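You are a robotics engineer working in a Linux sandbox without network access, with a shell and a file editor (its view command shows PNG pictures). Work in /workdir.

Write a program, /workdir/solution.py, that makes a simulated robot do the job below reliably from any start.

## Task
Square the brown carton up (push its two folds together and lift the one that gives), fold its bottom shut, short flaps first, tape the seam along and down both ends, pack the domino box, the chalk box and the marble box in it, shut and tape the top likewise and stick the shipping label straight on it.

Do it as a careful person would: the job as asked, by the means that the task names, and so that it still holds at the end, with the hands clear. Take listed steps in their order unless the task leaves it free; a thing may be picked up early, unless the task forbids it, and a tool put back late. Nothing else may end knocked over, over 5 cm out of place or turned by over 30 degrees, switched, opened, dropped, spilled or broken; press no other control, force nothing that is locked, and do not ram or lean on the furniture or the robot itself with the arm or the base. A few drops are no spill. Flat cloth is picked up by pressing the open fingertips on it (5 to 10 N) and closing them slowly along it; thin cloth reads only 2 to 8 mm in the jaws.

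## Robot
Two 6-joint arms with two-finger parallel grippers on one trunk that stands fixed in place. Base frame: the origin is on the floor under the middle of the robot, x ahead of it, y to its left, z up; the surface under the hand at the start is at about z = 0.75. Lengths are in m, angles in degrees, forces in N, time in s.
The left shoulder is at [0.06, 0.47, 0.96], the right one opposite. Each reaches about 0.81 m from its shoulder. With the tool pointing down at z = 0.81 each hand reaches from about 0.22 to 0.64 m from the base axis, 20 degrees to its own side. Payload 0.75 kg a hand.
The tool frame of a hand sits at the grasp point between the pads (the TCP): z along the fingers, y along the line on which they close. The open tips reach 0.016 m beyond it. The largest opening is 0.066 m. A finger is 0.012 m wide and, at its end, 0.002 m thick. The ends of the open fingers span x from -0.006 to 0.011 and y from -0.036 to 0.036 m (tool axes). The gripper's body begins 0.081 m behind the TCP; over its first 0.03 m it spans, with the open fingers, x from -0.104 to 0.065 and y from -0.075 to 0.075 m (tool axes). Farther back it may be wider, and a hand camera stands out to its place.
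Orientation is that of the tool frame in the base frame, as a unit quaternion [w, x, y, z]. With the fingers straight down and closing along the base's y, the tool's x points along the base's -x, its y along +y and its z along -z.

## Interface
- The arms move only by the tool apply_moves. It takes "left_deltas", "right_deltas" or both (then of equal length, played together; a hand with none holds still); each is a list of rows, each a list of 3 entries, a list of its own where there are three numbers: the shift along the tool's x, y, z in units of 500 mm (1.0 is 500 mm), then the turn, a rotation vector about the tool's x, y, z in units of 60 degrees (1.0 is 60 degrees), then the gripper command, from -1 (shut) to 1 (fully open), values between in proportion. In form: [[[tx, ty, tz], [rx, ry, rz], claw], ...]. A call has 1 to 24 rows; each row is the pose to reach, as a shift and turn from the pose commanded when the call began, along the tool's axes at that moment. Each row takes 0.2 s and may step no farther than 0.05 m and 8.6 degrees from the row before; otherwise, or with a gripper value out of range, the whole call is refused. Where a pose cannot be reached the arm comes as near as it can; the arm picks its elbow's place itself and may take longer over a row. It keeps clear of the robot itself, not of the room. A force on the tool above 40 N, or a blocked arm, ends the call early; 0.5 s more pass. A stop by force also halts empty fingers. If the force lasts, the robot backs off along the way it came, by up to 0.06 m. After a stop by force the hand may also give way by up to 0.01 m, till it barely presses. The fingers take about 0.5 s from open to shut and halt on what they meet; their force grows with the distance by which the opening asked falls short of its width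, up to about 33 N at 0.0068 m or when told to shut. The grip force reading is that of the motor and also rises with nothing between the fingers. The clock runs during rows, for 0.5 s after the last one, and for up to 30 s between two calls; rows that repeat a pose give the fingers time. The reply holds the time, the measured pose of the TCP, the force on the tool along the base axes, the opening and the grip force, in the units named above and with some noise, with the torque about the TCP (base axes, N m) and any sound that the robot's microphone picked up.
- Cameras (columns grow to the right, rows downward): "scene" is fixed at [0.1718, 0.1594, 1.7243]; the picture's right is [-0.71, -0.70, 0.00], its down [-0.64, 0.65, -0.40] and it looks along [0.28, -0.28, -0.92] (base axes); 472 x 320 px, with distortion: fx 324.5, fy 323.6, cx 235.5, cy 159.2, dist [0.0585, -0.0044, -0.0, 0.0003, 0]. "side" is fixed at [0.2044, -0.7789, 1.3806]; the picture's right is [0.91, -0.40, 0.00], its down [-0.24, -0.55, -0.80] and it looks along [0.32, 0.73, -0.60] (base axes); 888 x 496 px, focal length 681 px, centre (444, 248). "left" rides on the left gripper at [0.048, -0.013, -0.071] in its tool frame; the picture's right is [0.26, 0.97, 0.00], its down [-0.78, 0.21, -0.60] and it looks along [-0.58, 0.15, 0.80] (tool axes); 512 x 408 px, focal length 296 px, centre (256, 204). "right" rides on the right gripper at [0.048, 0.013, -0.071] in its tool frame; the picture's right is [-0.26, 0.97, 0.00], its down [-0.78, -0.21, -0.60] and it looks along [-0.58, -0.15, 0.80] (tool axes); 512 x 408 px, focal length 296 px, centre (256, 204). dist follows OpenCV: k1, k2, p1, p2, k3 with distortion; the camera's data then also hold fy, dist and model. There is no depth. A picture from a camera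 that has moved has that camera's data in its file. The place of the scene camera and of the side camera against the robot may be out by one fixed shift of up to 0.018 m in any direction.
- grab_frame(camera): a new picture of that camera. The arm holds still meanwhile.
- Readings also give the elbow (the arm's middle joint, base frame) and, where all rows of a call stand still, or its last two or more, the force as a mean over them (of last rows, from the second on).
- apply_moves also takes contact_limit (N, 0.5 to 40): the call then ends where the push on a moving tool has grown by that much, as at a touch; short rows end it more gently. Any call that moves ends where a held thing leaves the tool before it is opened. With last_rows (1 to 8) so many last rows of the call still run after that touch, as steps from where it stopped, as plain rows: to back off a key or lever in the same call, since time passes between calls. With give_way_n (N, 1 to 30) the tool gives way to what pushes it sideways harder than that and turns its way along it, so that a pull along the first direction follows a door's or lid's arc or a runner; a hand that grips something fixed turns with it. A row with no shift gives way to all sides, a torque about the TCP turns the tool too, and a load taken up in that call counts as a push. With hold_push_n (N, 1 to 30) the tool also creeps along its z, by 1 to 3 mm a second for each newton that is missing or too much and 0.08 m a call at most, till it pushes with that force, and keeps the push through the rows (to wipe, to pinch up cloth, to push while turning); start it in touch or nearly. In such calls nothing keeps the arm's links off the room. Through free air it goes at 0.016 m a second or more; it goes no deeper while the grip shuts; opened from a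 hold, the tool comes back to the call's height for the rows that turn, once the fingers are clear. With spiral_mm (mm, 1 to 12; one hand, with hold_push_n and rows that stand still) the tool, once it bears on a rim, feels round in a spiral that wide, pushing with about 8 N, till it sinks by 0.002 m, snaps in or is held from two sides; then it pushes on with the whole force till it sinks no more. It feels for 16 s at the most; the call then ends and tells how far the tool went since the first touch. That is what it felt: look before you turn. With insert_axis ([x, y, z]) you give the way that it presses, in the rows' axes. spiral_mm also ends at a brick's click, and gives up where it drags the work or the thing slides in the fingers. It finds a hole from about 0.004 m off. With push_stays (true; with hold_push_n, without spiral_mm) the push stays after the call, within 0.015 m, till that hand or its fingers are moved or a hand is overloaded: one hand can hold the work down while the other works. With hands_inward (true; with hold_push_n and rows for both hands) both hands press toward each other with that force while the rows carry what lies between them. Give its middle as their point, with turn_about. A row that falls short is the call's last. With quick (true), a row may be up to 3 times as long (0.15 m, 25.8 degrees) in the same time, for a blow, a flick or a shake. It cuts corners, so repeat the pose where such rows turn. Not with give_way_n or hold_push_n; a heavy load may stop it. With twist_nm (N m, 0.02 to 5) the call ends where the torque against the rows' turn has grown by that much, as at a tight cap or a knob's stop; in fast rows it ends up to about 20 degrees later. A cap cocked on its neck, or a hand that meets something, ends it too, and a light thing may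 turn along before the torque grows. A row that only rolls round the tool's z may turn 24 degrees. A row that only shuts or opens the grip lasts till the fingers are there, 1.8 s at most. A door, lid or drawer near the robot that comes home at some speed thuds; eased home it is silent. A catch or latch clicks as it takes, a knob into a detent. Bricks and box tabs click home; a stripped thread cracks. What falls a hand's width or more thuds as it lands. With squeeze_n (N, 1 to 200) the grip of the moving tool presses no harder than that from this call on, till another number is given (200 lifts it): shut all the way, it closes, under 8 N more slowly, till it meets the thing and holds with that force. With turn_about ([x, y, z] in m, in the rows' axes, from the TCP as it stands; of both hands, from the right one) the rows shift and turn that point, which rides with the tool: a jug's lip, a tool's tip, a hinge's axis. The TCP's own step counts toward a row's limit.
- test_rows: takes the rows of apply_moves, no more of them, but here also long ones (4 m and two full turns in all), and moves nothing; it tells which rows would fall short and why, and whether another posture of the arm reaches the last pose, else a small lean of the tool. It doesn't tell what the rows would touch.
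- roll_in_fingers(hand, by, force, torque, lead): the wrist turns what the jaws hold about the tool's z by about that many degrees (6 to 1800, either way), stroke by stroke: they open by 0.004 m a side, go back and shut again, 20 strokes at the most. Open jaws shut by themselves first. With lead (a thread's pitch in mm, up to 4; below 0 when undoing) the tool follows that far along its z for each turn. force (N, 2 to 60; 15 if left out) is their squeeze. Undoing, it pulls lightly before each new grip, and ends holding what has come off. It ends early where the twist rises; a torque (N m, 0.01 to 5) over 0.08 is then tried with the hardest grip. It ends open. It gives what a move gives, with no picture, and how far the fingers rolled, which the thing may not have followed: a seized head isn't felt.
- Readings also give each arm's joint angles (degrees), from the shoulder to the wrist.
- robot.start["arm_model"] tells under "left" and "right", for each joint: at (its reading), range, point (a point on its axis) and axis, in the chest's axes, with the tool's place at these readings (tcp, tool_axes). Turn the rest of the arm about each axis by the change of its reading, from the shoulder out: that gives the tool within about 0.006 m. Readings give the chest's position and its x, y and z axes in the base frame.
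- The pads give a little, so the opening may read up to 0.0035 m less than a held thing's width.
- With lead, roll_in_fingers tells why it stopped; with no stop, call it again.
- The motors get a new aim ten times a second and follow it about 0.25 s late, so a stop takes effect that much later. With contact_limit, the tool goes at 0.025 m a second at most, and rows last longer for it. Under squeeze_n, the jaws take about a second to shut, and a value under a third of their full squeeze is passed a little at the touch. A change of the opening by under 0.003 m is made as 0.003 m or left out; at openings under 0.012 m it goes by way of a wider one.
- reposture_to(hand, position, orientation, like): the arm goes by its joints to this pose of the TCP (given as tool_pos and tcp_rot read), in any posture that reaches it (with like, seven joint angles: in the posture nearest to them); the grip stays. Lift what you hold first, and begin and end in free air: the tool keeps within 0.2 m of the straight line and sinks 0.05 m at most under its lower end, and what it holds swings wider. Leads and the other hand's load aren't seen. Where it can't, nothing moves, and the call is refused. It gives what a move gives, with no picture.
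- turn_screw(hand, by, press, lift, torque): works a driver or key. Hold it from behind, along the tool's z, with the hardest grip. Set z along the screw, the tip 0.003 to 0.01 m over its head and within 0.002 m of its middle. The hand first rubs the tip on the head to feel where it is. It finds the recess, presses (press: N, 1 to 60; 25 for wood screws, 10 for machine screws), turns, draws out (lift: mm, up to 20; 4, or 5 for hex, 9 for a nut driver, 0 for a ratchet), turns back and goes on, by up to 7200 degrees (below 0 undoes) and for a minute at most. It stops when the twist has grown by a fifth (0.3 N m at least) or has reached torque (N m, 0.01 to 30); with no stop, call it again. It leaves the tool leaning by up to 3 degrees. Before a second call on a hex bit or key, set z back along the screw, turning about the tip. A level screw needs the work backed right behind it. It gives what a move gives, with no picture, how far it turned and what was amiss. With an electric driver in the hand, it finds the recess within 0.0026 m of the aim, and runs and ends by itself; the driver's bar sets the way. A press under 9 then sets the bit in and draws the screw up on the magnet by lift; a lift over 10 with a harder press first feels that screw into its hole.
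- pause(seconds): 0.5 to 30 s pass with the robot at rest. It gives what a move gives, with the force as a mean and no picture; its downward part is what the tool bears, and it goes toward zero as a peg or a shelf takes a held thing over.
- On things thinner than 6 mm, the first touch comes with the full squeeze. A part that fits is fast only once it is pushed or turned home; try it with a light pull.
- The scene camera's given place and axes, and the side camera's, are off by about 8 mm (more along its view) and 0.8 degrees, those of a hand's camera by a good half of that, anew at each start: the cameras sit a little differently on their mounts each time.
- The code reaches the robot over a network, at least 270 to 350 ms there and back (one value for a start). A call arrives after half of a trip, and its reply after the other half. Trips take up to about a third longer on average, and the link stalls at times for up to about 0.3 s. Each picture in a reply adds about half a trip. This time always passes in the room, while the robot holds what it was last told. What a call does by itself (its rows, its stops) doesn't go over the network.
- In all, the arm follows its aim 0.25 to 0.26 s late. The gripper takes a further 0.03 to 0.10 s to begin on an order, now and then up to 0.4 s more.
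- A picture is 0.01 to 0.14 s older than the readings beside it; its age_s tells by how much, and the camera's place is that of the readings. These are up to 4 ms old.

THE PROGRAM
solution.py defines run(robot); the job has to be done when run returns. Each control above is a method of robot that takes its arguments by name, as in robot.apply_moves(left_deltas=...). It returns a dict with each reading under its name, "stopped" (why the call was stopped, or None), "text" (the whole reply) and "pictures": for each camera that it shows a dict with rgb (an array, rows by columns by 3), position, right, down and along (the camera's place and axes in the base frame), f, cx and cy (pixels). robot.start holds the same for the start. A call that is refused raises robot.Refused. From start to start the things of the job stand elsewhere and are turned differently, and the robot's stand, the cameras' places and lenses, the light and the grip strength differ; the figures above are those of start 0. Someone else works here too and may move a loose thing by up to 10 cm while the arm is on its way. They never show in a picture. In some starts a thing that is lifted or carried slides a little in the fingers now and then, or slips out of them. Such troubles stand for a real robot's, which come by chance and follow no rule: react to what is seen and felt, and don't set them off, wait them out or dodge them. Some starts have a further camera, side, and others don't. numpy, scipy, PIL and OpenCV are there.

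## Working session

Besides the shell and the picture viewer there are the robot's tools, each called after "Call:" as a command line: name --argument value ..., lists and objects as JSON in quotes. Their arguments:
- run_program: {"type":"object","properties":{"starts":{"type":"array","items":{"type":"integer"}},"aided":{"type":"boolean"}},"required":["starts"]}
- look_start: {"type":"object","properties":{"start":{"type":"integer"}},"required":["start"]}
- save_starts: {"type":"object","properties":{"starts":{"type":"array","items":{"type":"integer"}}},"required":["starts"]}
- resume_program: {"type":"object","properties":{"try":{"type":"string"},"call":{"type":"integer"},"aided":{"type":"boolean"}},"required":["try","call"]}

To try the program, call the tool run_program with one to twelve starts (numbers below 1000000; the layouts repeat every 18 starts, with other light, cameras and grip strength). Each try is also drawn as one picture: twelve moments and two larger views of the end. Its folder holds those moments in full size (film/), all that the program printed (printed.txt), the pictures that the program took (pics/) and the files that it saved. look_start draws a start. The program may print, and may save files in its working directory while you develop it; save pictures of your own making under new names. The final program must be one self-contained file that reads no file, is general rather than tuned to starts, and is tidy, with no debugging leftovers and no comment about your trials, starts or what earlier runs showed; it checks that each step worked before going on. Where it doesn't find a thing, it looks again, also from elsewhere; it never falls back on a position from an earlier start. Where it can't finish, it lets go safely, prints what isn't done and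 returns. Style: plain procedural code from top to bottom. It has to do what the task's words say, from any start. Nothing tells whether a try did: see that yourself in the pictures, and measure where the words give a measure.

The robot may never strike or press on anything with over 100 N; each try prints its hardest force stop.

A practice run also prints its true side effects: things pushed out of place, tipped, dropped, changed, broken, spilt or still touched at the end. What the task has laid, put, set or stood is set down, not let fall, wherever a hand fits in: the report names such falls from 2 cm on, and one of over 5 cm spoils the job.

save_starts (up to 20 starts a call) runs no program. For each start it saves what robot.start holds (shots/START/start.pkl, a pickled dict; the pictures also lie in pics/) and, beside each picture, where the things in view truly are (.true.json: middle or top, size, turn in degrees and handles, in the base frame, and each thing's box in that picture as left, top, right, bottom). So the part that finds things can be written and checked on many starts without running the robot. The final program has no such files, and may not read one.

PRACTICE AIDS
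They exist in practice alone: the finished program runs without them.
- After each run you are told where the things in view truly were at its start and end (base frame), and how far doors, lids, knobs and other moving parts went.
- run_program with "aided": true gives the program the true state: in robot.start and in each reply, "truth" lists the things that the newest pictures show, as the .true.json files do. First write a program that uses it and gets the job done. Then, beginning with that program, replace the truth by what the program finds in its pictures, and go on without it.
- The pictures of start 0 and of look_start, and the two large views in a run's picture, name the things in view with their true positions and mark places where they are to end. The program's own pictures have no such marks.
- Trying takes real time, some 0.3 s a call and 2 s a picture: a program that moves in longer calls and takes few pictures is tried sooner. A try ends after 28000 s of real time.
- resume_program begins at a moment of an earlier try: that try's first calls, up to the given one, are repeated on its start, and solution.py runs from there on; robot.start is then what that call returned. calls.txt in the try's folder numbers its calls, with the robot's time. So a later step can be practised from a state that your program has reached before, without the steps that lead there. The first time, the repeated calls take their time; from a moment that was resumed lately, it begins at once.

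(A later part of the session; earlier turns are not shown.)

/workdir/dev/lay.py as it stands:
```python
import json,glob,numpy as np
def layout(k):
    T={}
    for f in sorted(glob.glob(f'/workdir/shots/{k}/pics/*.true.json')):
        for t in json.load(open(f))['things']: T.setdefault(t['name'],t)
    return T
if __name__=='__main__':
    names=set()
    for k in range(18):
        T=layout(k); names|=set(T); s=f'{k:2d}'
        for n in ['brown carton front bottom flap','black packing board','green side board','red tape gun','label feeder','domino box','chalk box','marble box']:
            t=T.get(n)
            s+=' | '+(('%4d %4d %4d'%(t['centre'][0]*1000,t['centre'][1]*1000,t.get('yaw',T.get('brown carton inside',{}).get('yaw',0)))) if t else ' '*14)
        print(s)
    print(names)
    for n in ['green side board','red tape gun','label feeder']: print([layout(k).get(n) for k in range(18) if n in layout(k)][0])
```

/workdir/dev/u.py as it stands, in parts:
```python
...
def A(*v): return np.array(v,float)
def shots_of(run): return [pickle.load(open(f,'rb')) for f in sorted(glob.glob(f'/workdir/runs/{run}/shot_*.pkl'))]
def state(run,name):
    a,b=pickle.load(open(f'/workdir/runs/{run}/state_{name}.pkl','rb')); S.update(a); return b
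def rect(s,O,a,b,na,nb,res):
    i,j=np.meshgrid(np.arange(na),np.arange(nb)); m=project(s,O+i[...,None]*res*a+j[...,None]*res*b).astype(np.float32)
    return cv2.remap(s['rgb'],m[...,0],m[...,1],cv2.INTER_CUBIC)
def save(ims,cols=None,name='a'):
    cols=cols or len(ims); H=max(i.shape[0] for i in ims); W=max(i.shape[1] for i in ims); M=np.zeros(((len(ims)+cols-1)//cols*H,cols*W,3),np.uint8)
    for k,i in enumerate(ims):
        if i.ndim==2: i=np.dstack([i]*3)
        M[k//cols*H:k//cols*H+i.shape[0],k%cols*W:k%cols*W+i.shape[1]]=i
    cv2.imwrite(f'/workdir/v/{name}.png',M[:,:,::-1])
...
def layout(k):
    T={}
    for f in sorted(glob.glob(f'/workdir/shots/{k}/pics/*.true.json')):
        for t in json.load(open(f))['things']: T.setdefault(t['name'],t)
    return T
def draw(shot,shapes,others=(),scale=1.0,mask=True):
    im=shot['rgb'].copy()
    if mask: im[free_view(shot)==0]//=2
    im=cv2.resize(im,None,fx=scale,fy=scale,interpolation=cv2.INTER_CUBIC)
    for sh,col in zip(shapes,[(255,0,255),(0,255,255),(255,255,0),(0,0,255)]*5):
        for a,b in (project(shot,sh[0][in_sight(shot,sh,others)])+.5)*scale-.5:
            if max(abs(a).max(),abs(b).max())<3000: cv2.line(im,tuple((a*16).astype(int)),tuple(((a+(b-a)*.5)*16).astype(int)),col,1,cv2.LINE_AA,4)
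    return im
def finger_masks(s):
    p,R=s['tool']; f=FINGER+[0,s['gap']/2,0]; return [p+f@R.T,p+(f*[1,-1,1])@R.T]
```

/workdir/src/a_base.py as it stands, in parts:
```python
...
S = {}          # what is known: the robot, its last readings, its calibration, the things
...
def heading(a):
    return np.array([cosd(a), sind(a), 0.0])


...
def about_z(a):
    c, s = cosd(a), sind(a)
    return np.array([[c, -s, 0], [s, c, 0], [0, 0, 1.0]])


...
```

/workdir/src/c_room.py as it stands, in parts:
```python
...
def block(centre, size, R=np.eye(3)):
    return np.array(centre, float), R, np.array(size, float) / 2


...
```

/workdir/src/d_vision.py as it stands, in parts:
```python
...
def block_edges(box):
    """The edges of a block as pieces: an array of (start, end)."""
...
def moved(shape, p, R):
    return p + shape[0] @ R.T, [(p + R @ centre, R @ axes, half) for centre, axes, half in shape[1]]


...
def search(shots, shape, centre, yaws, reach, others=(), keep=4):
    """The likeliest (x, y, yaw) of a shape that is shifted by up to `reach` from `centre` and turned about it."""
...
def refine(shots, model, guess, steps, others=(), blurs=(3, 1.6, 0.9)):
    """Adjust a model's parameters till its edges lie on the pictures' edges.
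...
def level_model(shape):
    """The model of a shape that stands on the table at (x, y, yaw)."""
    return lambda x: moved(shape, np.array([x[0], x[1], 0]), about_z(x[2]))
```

View /workdir/start0/pics/000_side.png

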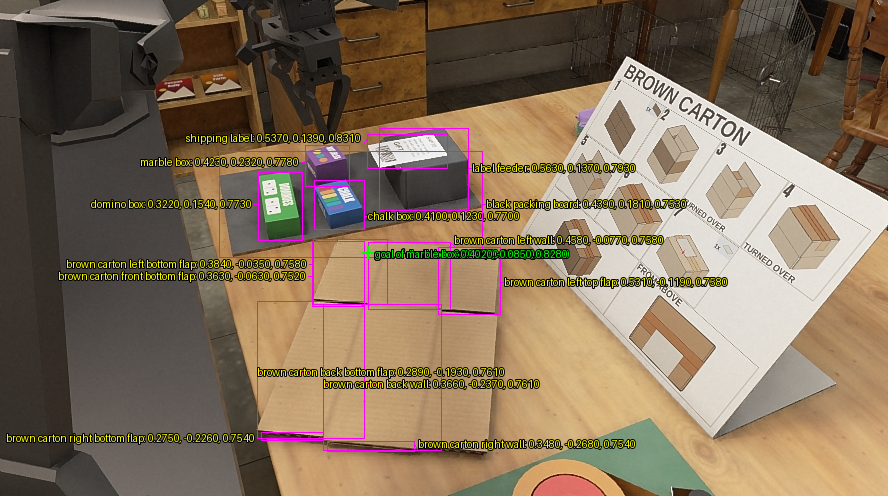

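```bash
cd /workdir && python dev/lay.py; ls runs | tail -30; python - <<'E'
exec(open('/workdir/dev/u.py').read())
state('009_start1','cal')
save([cv2.resize(s['rgb'],None,fx=.6,fy=.6) for s in S['survey']],6)
E
```

```text
 0 |  363  -63 -120 |  439  181  -94 |                |                |  563  137  -94 |  322  154  -97 |  410  123  -90 |  423  232  -86
 1 |  273   -9  -90 |  391  272  -95 |                |                |                |  273  247  -98 |  361  214  -91 |  375  323  -87
 2 |  354 -106 -105 |  433  160  -91 |                |                |  558  123  -91 |  317  127  -94 |  407  101  -87 |  414  210  -83
 3 |  341  -46  -98 |  503  224  -83 |                |                |  632  204  -83 |  393  176  -86 |  485  162  -79 |  477  272  -75
 4 |  384  -92 -122 |  512  179  -83 |                |                |  641  160  -83 |  402  130  -86 |  494  117  -79 |  486  226  -75
 5 |  417 -215  -60 |  542  117  -84 |                |                |                |  432   70  -87 |  524   55  -80 |  517  164  -76
 6 |  349  -71  -86 |  481  305  106 |                |                |  350  305  106 |  583  370  103 |  489  370  110 |  514  262  114
 7 |  381  -75  -90 |  464  190  -90 |                |                |  590  155  -90 |  349  155  -93 |  439  130  -86 |  444  240  -82
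 8 |  401  -15 -107 |  485  281  -89 |                |                |                |  370  245  -92 |  460  221  -85 |  464  331  -81
 9 |  330  -86 -106 |  364  190  -90 |                |                |  490  155  -90 |  249  155  -93 |  339  130  -86 |  344  240  -82
10 |  364  -53 -108 |  479  222  -84 |                |                |  607  200  -84 |  368  176  -87 |  460  160  -80 |  454  270  -76
11 |  324 -155  -81 |  490  121  -90 |                |                |  616   86  -90 |  375   87  -93 |  465   61  -86 |  471  171  -82
12 |  336  -95  -88 |  484  184  -82 |                |                |                |  375  133  -85 |  468  121  -78 |  457  231  -74
13 |  315 -168  -75 |  431  118  -89 |                |                |  558   86  -89 |  317   80  -92 |  407   57  -85 |  409  168  -81
14 |  272 -148  -84 |                |                |                |                |  324  128  -87 |  416  112  -80 |  410  222  -76
15 |  322    0 -105 |  415  254  -90 |                |                |                |  300  219  -93 |  390  194  -86 |  395  304  -82
16 |  260  -86  -94 |  454  198  -90 |                |                |  580  164  -90 |  339  163  -93 |  429  138  -86 |  434  248  -82
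17 |  248 -208  -83 |  366  110  -86 |                |                |  494   83  -86 |  254   68  -89 |  345   48  -82 |  343  159  -78
{'brown carton inside', 'chalk box', 'brown carton right top flap', 'brown carton back bottom flap', 'brown carton', 'brown carton right wall', 'brown carton front top flap', 'brown carton right bottom flap', 'shipping label', 'brown carton back wall', 'brown carton left top flap', 'brown carton left wall', 'black packing board', 'brown carton left bottom flap', 'label feeder', 'domino box', 'brown carton front bottom flap', 'brown carton back top flap', 'marble box'}
030_start1
031_start1
032_start1
033_start1
034_start1
035_start1
036_start1
037_start1
038_start1
039_start1
040_start1
041_start1
042_start1
043_start1
044_start1
045_start1
046_start1
047_start1
048_start1
049_start1
050_start1
051_start1
052_start1
053_start1
054_start1
055_start1
056_start1
057_start1
058_start1
059_start1Traceback (most recent call last):
  File "/workdir/dev/lay.py", line 16, in <module>
    for n in ['green side board','red tape gun','label feeder']: print([layout(k).get(n) for k in range(18) if n in layout(k)][0])
                                                                       ~~~~~~~~~~~~~~~~~~~~~~~~~~~~~~~~~~~~~~~~~~~~~~~~~~~~~~~^^^
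IndexError: list index out of range
```

View /workdir/v/a.png

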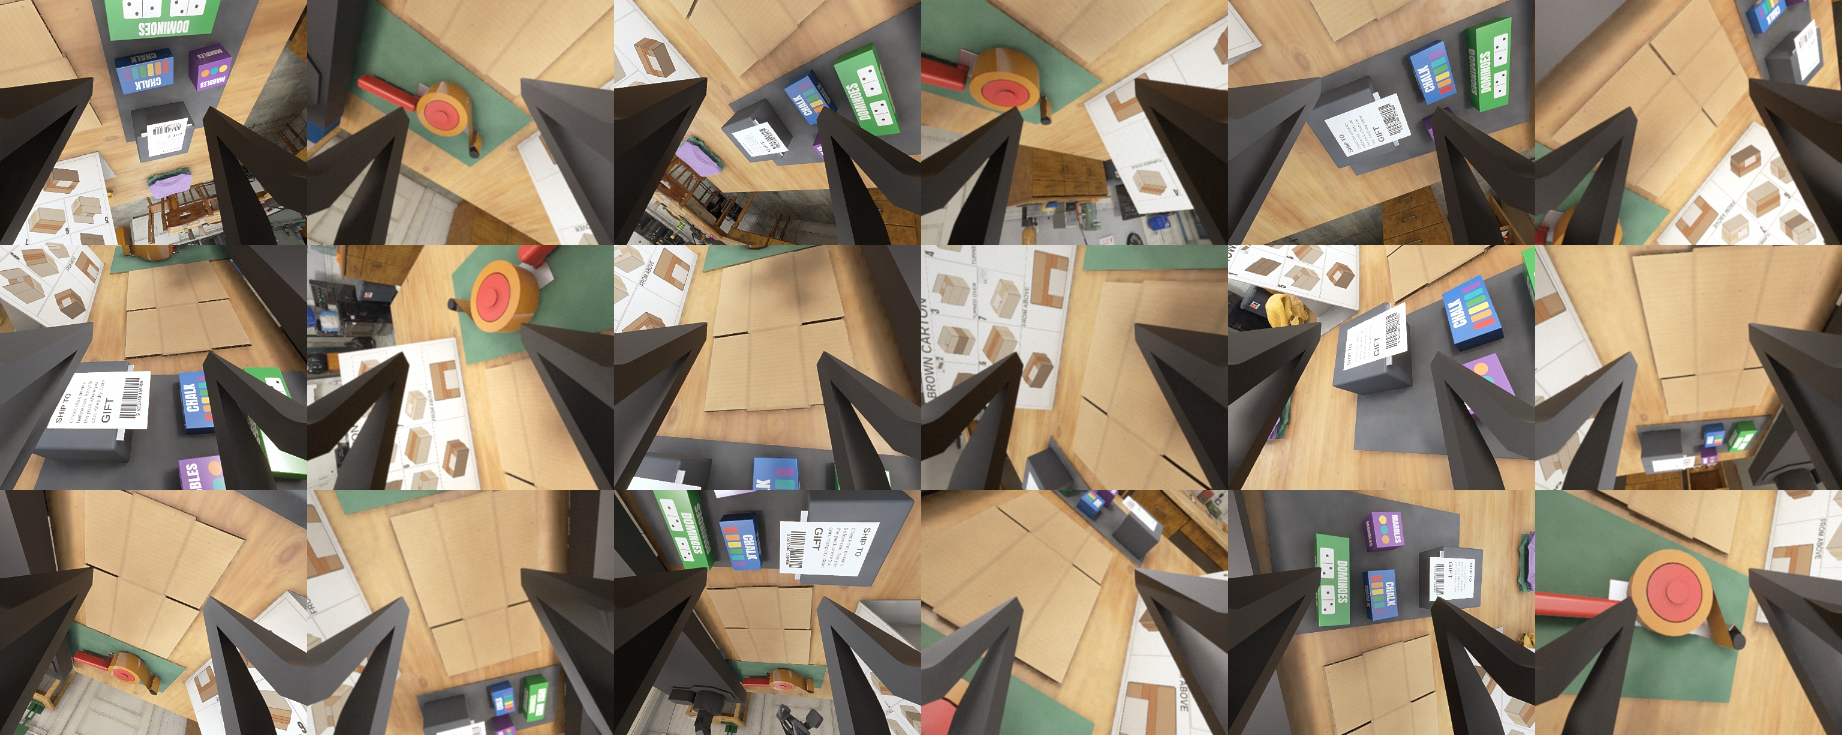

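```bash
cd /workdir && python - <<'E'
exec(open('/workdir/dev/u.py').read())
state('009_start1','cal')
sv=S['survey']
ims=[cv2.resize(sv[17]['rgb'][60:300,0:400],None,fx=2,fy=2,interpolation=cv2.INTER_CUBIC),cv2.resize(sv[1]['rgb'][80:280,60:330],None,fx=2.4,fy=2.4,interpolation=cv2.INTER_CUBIC)]
sh=shots_of('051_start1'); print(len(sh))
ims+= [sh[-1]['rgb']]
fs=sorted(glob.glob('runs/055_start1/pics/*side*.png')); print(fs)
ims+=[cv2.imread(fs[0])[:,:,::-1][:480,50:850]]
save(ims,2)
E
```

```text
1
['runs/055_start1/pics/198_side.png', 'runs/055_start1/pics/203_side.png', 'runs/055_start1/pics/208_side.png', 'runs/055_start1/pics/219_side.png']
```

View /workdir/v/a.png

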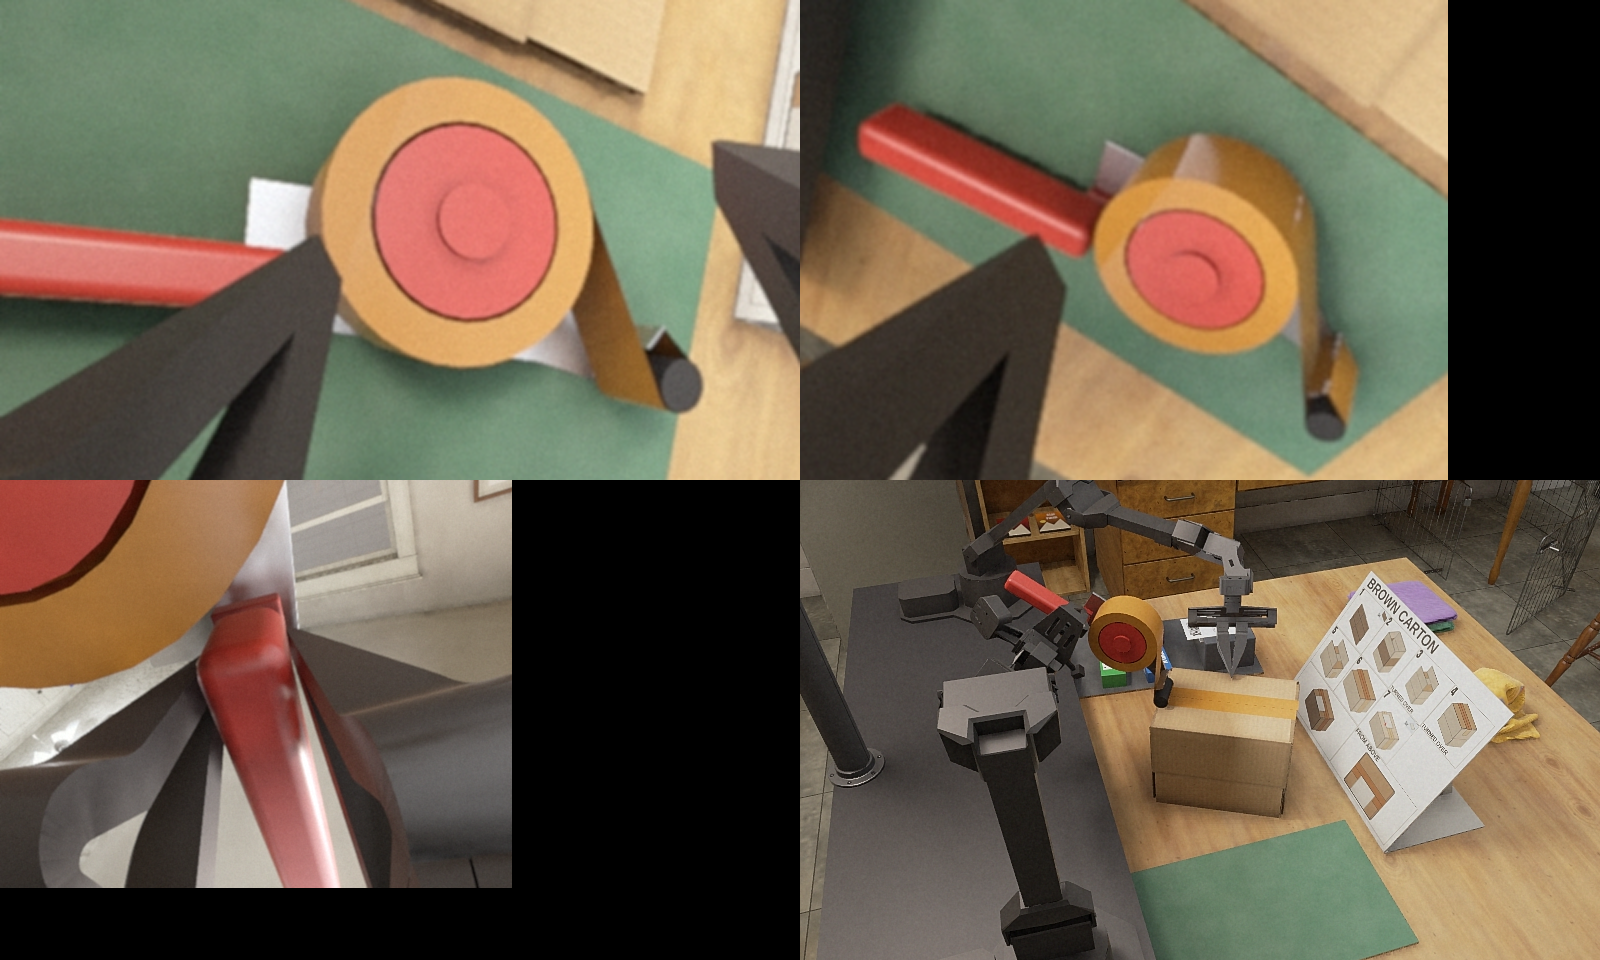

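```bash
cd /workdir && cat > /tmp/c3.py <<'E'
exec(open('/workdir/dev/u.py').read())
def ring_edges(centre,radius,count):
    a=np.linspace(0,360,count+1); pts=centre+radius*np.array([heading(k) for k in a])
    return np.stack([pts[:-1],pts[1:]],1)
def gunshape(d):
    d=np.array(d)/1000
    h=block([(d[0]+d[1])/2,d[2],.785+d[3]],[d[1]-d[0],d[4],d[5]])
    roll=A(.037,.009,.785)
    E=[block_edges(h)[:0]]
    c,R,half=h
    for k,n in((0,6),(1,1),(2,1)):
        line=np.linspace(-half[k],half[k],n+1)[:,None]*R[:,k]
        for i,j in((1,1),(1,-1),(-1,1),(-1,-1)):
            pts=c+line+i*half[k-1]*R[:,k-1]+j*half[k-2]*R[:,k-2]; E.append(np.stack([pts[:-1],pts[1:]],1))
    E+=[ring_edges(roll+Z*d[6],d[7],24),ring_edges(roll+Z*d[8],d[9],20),ring_edges(A(d[10],d[11],.785+d[12]),d[13],8)]
    return np.concatenate(E),[h,block(roll-Z*.003,[.076,.076,.044]),block(roll-Z*.003,[.076,.076,.044],about_z(45))]
d0=A(-153,-27,-17,0,22,28,24,53.5,24,37,141.5,-50.5,24,12)
ims=[]
for k,g in((1,(.358,-.389,10)),(7,None),(0,None)):
    b=state(f'009_start{k}','cal'); t=b['T'].get('red tape gun'); print(t and (t['centre'],t['yaw']))
    if t: g=(*t['centre'][:2],t['yaw'])
    sv=S['survey']
    for s in sv: s['masks']=finger_masks(s)
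    sh=gunshape(d0)
    c=search(sv,sh,g,range(-10,31,5),0.03,keep=1)[0]
    x,m,tot=refine(sv,level_model(sh),c,[.001,.001,.5]); print(c,x,m,tot)
    for it in range(2):
        y,m,tot=refine(sv,lambda x:moved(gunshape(x[3:]),A(x[0],x[1],0),about_z(x[2])),np.r_[x,d0] if it==0 else y,[.0005,.0005,1e-6]+[1]*14,blurs=(1.6,1.2,.9)); print(y[:3],np.round(y[3:],1),m,tot)
    sh=moved(gunshape(y[3:]),A(y[0],y[1],0),about_z(y[2]))
    ims+=[draw(sv[i],[sh],scale=1.2) for i in(1,17)]
save(ims,3)
E
time python /tmp/c3.py
```

```text
([0.358, -0.389, 0.785], 10.0)
[ 0.352 -0.395 10.   ] [ 0.3541 -0.3928  9.7588] 2.324947764702658 696.599843709677
[ 0.3551 -0.3937  9.7588] [-156.1  -25.6  -16.5   -1.6   21.5   26.1   21.2   54.7   20.6   37.7  140.6  -51.    20.6   14.2] 2.5904368417924446 793.8176069052203
[ 0.3554 -0.3939  9.7588] [-156.2  -24.7  -15.9   -1.7   21.    26.4   20.9   54.8   20.8   38.1  140.8  -51.1   20.5   14.1] 2.6018794874774063 796.9817990518771
([0.463, -0.476, 0.785], 10.0)
[  0.465  -0.458 -10.   ] [ 0.4666 -0.4622 -8.353 ] 1.9070744132224433 468.46198760371993
[ 0.4659 -0.4614 -8.353 ] [-152.7  -23.8  -12.7    2.7   24.2   28.4   24.9   53.9   24.9   37.8  143.1  -51.5   24.7   11.1] 1.9822024744130775 496.9724187383172
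[ 0.4656 -0.4611 -8.353 ] [-152.3  -23.1  -11.7    6.4   25.1   28.1   25.1   54.    25.4   37.7  145.2  -51.1   24.4   10.7] 2.0269765890635365 507.3759724305013
([0.413, -0.526, 0.785], 10.0)
[ 0.399 -0.5   15.   ] [ 0.4014 -0.5058 14.0595] 1.2729958968006476 250.03632591205871
[ 0.4012 -0.5068 14.0595] [-153.9  -26.9  -19.2   -1.3   20.    26.4   27.7   54.6   27.5   40.   141.3  -47.5   22.7   15.6] 1.3998171399285801 279.90709229291963
[ 0.4019 -0.5043 14.0595] [-155.6  -28.3  -21.1   -1.1   18.2   27.1   31.    57.4   29.5   43.5  141.8  -48.2   20.1   17.4] 1.4459392216078284 303.287986613605
real	0m27.413s
user	0m43.501s
sys	0m0.591s
```

View /workdir/v/a.png

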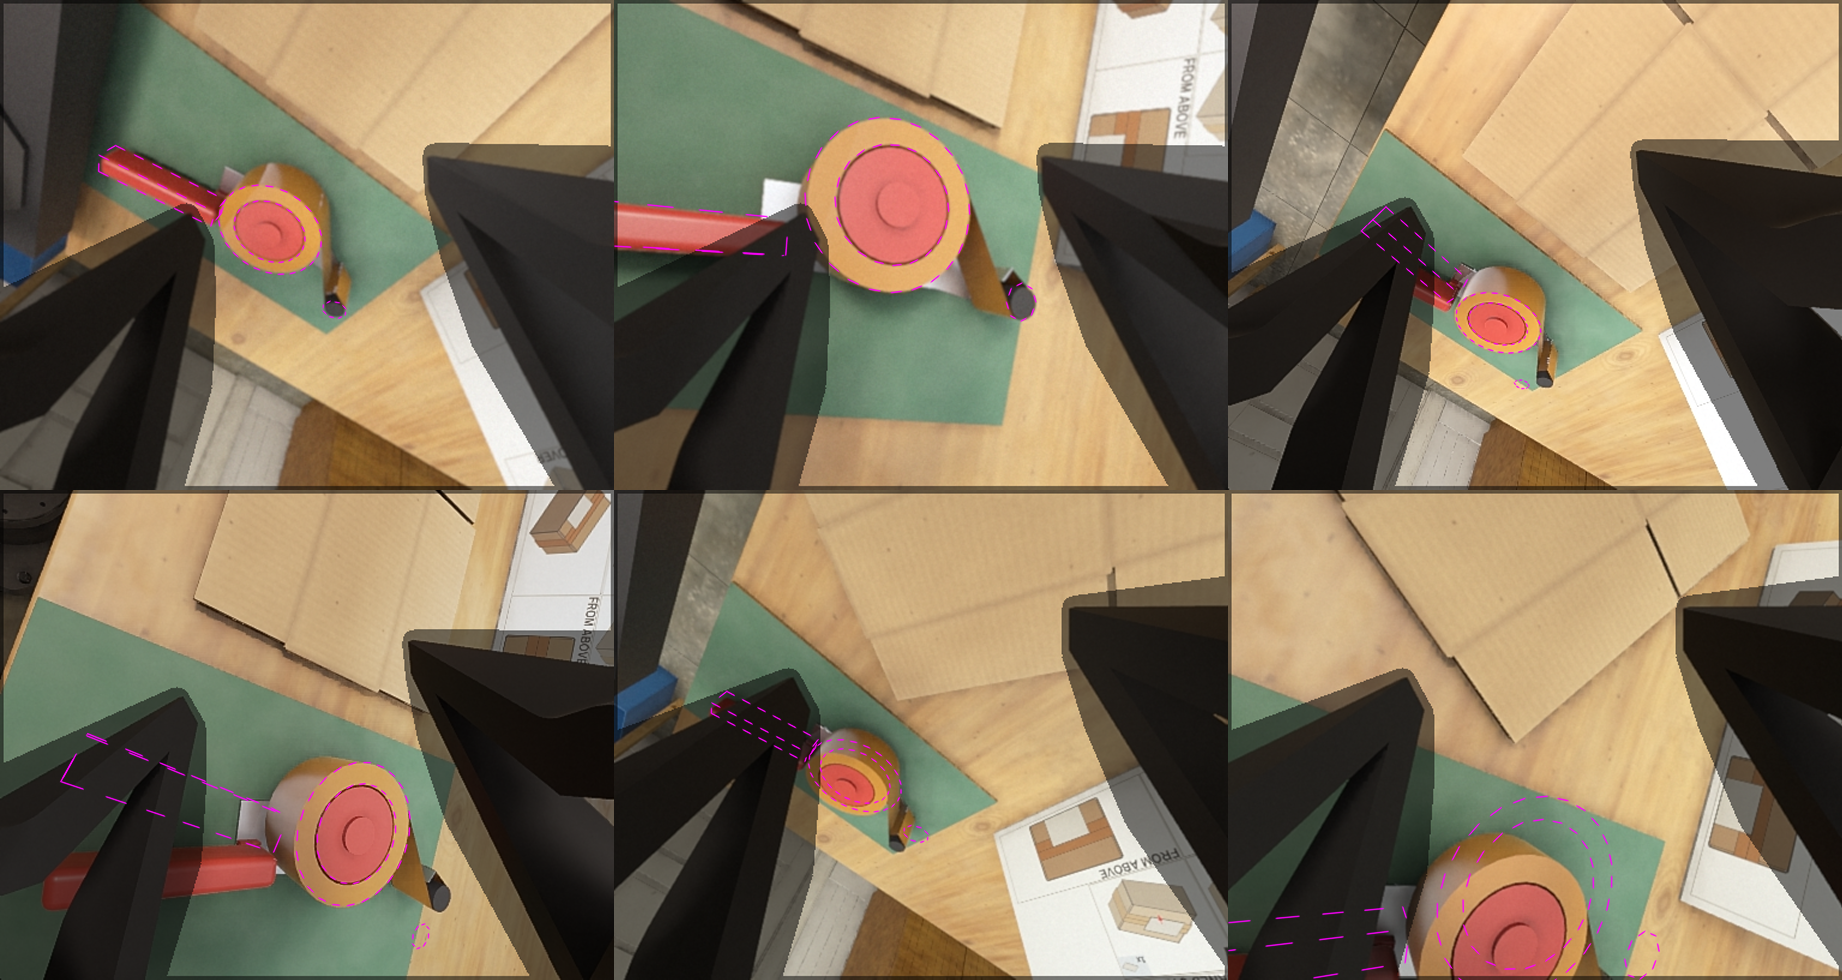

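```bash
cd /workdir && cat > /tmp/c4.py <<'E'
exec(open('/workdir/dev/u.py').read())
for k in (1,7,0):
    b=state(f'009_start{k}','cal'); P=S['spots']
    h,e=np.histogram(P[:,2],np.arange(.735,.80,.002)); print(k,len(P),dict(zip(np.round(e*1000).astype(int).tolist(),h.tolist())))
    Q=P[np.abs(P[:,2]-.75)<.004]; c=np.linalg.lstsq(np.c_[Q[:,:2]-[.4,0],np.ones(len(Q))],Q[:,2],rcond=None)[0]; print(c, len(Q))
for k in range(18):
    T=layout(k); print(k,[ (n[:6],T[n]['centre'][2]) for n in T if n in('shipping label','domino box','label feeder','black packing board')])
E
python /tmp/c4.py; cat runs/059_start1/printed.txt | head -5; python -c "
import pickle; s=pickle.load(open('/workdir/shots/3/start.pkl','rb')); print(s.keys()); print(s['text'][:1500])"
```

```text
1 110 {735: 0, 737: 0, 739: 0, 741: 0, 743: 0, 745: 2, 747: 9, 749: 0, 751: 1, 753: 1, 755: 3, 757: 10, 759: 6, 761: 1, 763: 0, 765: 0, 767: 0, 769: 0, 771: 0, 773: 1, 775: 3, 777: 1, 779: 2, 781: 21, 783: 0, 785: 1, 787: 14, 789: 1, 791: 0, 793: 0, 795: 0, 797: 0}
[-0.0207 -0.008   0.7505] 13
7 145 {735: 0, 737: 0, 739: 0, 741: 0, 743: 0, 745: 0, 747: 1, 749: 0, 751: 2, 753: 0, 755: 2, 757: 0, 759: 1, 761: 1, 763: 6, 765: 5, 767: 0, 769: 0, 771: 2, 773: 0, 775: 0, 777: 2, 779: 3, 781: 4, 783: 7, 785: 34, 787: 3, 789: 4, 791: 37, 793: 3, 795: 1, 797: 0}
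[ 0.9148 -0.99    0.8229] 3
0 129 {735: 0, 737: 0, 739: 2, 741: 1, 743: 1, 745: 2, 747: 1, 749: 4, 751: 1, 753: 1, 755: 1, 757: 0, 759: 1, 761: 3, 763: 1, 765: 4, 767: 0, 769: 0, 771: 0, 773: 0, 775: 0, 777: 1, 779: 0, 781: 2, 783: 38, 785: 0, 787: 1, 789: 28, 791: 1, 793: 1, 795: 0, 797: 0}
[-0.0009 -0.0057  0.7495] 8
0 [('domino', 0.773), ('shippi', 0.831), ('black ', 0.753), ('label ', 0.793)]
1 [('domino', 0.773), ('shippi', 0.831), ('black ', 0.753)]
2 [('domino', 0.773), ('shippi', 0.831), ('black ', 0.753), ('label ', 0.793)]
3 [('domino', 0.773), ('shippi', 0.831), ('black ', 0.753), ('label ', 0.793)]
4 [('domino', 0.773), ('shippi', 0.831), ('black ', 0.753), ('label ', 0.793)]
5 [('domino', 0.773), ('shippi', 0.831), ('black ', 0.753)]
6 [('domino', 0.773), ('shippi', 0.831), ('label ', 0.793), ('black ', 0.753)]
7 [('domino', 0.773), ('shippi', 0.831), ('black ', 0.753), ('label ', 0.793)]
8 [('domino', 0.773), ('shippi', 0.831), ('black ', 0.753)]
9 [('domino', 0.773), ('shippi', 0.831), ('black ', 0.753), ('label ', 0.793)]
10 [('domino', 0.773), ('shippi', 0.831), ('black ', 0.753), ('label ', 0.793)]
11 [('domino', 0.773), ('shippi', 0.831), ('black ', 0.753), ('label ', 0.793)]
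12 [('domino', 0.773), ('shippi', 0.831), ('black ', 0.753)]
13 [('domino', 0.773), ('shippi', 0.831), ('black ', 0.753), ('label ', 0.793)]
14 [('domino', 0.773), ('shippi', 0.831)]
15 [('domino', 0.773), ('shippi', 0.831), ('black ', 0.753)]
16 [('domino', 0.773), ('shippi', 0.831), ('black ', 0.753), ('label ', 0.793)]
17 [('domino', 0.773), ('shippi', 0.831), ('black ', 0.753), ('label ', 0.793)]
at [430. 230. 834.] [-3.3, 3.0, 3.2] 0.0367 [{'name': 'shipping label', 'centre': [0.487, 0.228, 0.831], 'size': [0.076, 0.114, 0.0], 'yaw': -95.0, 'tilt': 0}]
shut [431. 230. 837.] [-6.6, 2.9, 11.2] 0.002 [{'name': 'shipping label', 'centre': [0.488, 0.228, 0.834], 'size': [0.076, 0.114, 0.0], 'yaw': -95.0, 'tilt': 0}]
MARK pinched call 315
0 [421. 231. 854.] [3.6, -3.7, -5.8] 0.0 [{'name': 'shipping label', 'centre': [0.477, 0.229, 0.843], 'size': [0.076, 0.114, 0.0], 'yaw': -95.0, 'tilt': 12}]
1 [411. 232. 868.] [3.2, -3.6, -5.6] 0.0 [{'name': 'shipping label', 'centre': [0.465, 0.231, 0.85], 'size': [0.076, 0.114, 0.0], 'yaw': -94.0, 'tilt': 21}]
dict_keys(['stopped', 'text', 'time', 'left_tool_pos', 'left_tcp_rot', 'left_wrist_force', 'left_torque', 'left_finger_gap', 'left_grasp_force', 'left_joint angles', 'left_elbow', 'right_tool_pos', 'right_tcp_rot', 'right_wrist_force', 'right_torque', 'right_finger_gap', 'right_grasp_force', 'right_joint angles', 'right_elbow', 'chest position', 'chest axes', 'pictures', 'arm_model'])
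time: 0.0
left_tool_pos: [0.4496, 0.3309, 1.0018]
left_tcp_rot: [-0.004, 0.001, 1.0, 0.003]
left_wrist_force: [0.3, 0.6, -0.2]
left_torque: [0.01, 0.02, -0.02]
left_finger_gap: 0.0659
left_grasp_force: 0.0
left_joint angles: [19.7, 11.6, 0.0, 86.2, -0.1, 82.9, 19.6]
left_elbow: [0.172, 0.4302, 1.2421]
right_tool_pos: [0.3353, -0.1131, 1.0134]
right_tcp_rot: [-0.004, 0.0, 1.0, -0.005]
right_wrist_force: [-1.0, -0.4, 0.2]
right_torque: [0.03, -0.02, -0.01]
right_finger_gap: 0.0659
right_grasp_force: 0.1
right_joint angles: [52.3, 18.9, 0.0, 73.2, 0.1, 88.6, 52.2]
right_elbow: [0.1539, -0.348, 1.2241]
chest position: [0.0, 0.0002, 0.9601]
chest axes: [[1.0, 0.0, 0.0], [0.0, 1.0, 0.0], [0.0, 0.0, 1.0]]
```

```bash
cd /workdir
python - <<'E'
exec(open('/workdir/dev/u.py').read())
# hue/sat/val statistics inside true boxes of hand pictures at all 18 starts
import collections
out=collections.defaultdict(list)
for k in range(18):
    for cam in('left','right'):
        im=cv2.imread(f'/workdir/shots/{k}/pics/000_{cam}.png'); hsv=cv2.cvtColor(im,cv2.COLOR_BGR2HSV_FULL).astype(float)
        T=json.load(open(f'/workdir/shots/{k}/pics/000_{cam}.true.json'))['things']
        for t in T:
            n=t['name']
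            if n in('domino box','chalk box','marble box','red tape gun','shipping label','brown carton back wall','green side board','label feeder','black packing board'):
                key=[x for x in t if 'box' in x or 'pic' in x][0]; l,u,r,d=map(int,t[key]); l,u=max(l,0),max(u,0)
                w,h=r-l,d-u; P=hsv[u+h//4:d-h//4,l+w//4:r-w//4].reshape(-1,3)
                if len(P)<30: continue
                if n.endswith('box'): P=P[P[:,1]>80]
                if len(P)>10: m=np.median(P,0); out[n].append((int(m[0]*360/256),int(m[1]/2.55),int(m[2])))
for n,v in out.items(): print(n,v)
E
```

```text
Traceback (most recent call last):
  File "<stdin>", line 12, in <module>
IndexError: list index out of range
```

```bash
cd /workdir && python - <<'E'
exec(open('/workdir/dev/u.py').read())
import collections
out=collections.defaultdict(list)
print(json.load(open(f'/workdir/shots/0/pics/000_left.true.json'))['things'][0])
for k in range(18):
    for cam in('left','right'):
        im=cv2.imread(f'/workdir/shots/{k}/pics/000_{cam}.png'); hsv=cv2.cvtColor(im,cv2.COLOR_BGR2HSV_FULL).astype(float)
        T=json.load(open(f'/workdir/shots/{k}/pics/000_{cam}.true.json'))['things']
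        for t in T:
            n=t['name']
            if n in('domino box','chalk box','marble box','red tape gun','shipping label','brown carton back wall','green side board','label feeder','black packing board'):
                key=[x for x in t if isinstance(t[x],list) and len(t[x])==4 and not isinstance(t[x][0],list)]
                if not key: continue
                l,u,r,d=map(int,t[key[0]]); l,u=max(l,0),max(u,0)
                w,h=r-l,d-u; P=hsv[u+h//4:d-h//4,l+w//4:r-w//4].reshape(-1,3)
                if len(P)<30: continue
                if n.endswith('box'): P=P[P[:,1]>80]
                if len(P)>10: m=np.median(P,0); out[n].append('%d/%d/%d'%(int(m[0]*360/256),int(m[1]/2.55),int(m[2])))
for n,v in out.items(): print(n,' '.join(v))
E
```

```text
{'name': 'brown carton', 'centre': [0.44, -0.107, 0.752], 'size': [0.22, 0.101, 0.004], 'yaw': -120.0, 'tilt': 0, 'foot_top_z': [0.75, 0.753], 'box': [46, 89, 84, 141]}
domino box 125/39/143 127/35/189 120/44/107 116/50/76 126/34/198 126/47/167 104/33/91 118/39/122 122/36/204 122/48/168 125/32/207 120/36/192 140/32/195 127/44/197 108/33/231 122/39/210 130/34/205 126/47/185 125/34/193 126/47/189 130/35/249 109/50/90 130/34/216 127/40/172
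chalk box 191/40/164 216/54/82 215/44/217 195/40/203 212/62/216 209/41/225 213/69/86 194/37/220 222/43/50 195/37/199 216/39/194 184/41/213 213/59/172 202/38/213 199/40/210 215/59/172 201/40/212 174/36/216 199/48/187 185/40/214 215/66/104 210/39/215 213/53/197 195/37/250 215/61/102 208/38/239 199/53/180 185/52/209 212/53/205
marble box 180/41/159 278/36/200 268/38/189 264/32/221 270/40/192 272/40/170 277/40/159 278/33/201 274/37/187 50/41/240 258/34/200 299/40/119 188/38/200 184/39/208 270/34/250 268/32/227 196/39/228 270/38/55 270/40/196
shipping label 199/3/194 36/12/75 222/1/233 150/0/255 60/0/255 90/0/233 189/2/243 209/1/240 60/0/224 53/2/239 209/1/248 212/6/245 187/6/255 23/0/255 203/6/249 196/2/249 0/0/255 60/0/255 180/0/255 216/6/219 254/1/253
black packing board 60/5/72 32/30/65 216/3/107 29/47/135 219/5/100 213/56/111 222/12/105 119/3/86 215/6/99 120/47/91 126/8/96 220/2/139 29/49/128 219/7/98 109/9/88 127/5/107 29/43/119 22/8/104 216/5/82 209/13/101 28/27/52 29/15/127 119/28/192 209/6/89 127/45/94 270/3/93 215/39/179 199/4/132 29/49/127 208/8/118 127/27/72 219/7/103 216/40/199
label feeder 198/4/196 219/1/234 219/16/159 60/0/255 192/2/242 209/1/240 222/5/106 203/1/248 225/5/69 187/6/255 22/0/255 196/2/249 150/0/255 36/17/63 215/6/218 60/2/45
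brown carton back wall 35/39/183 33/39/194 36/33/185 35/37/189 32/36/181 29/40/163 30/39/180 29/41/154 30/36/182 37/29/195 33/29/158 29/34/188 32/38/204 32/36/179 32/37/191 30/38/194 30/41/215 33/36/179 32/36/194
```

```bash
cd /workdir && python - <<'E'
exec(open('/workdir/dev/u.py').read())
sh=shots_of('059_start1'); print(len(sh))
L=A(.487,.228,.831); f=heading(-5); s=np.cross(Z,f)
ims=[sh[0]['rgb'],sh[1]['rgb'],rect(sh[0],L-f*.1+s*.1,f,-s,480,400,.0005),sh[2]['rgb'],sh[4]['rgb'],sh[-1]['rgb']]
save(ims,3)
E
```

```text
9
```

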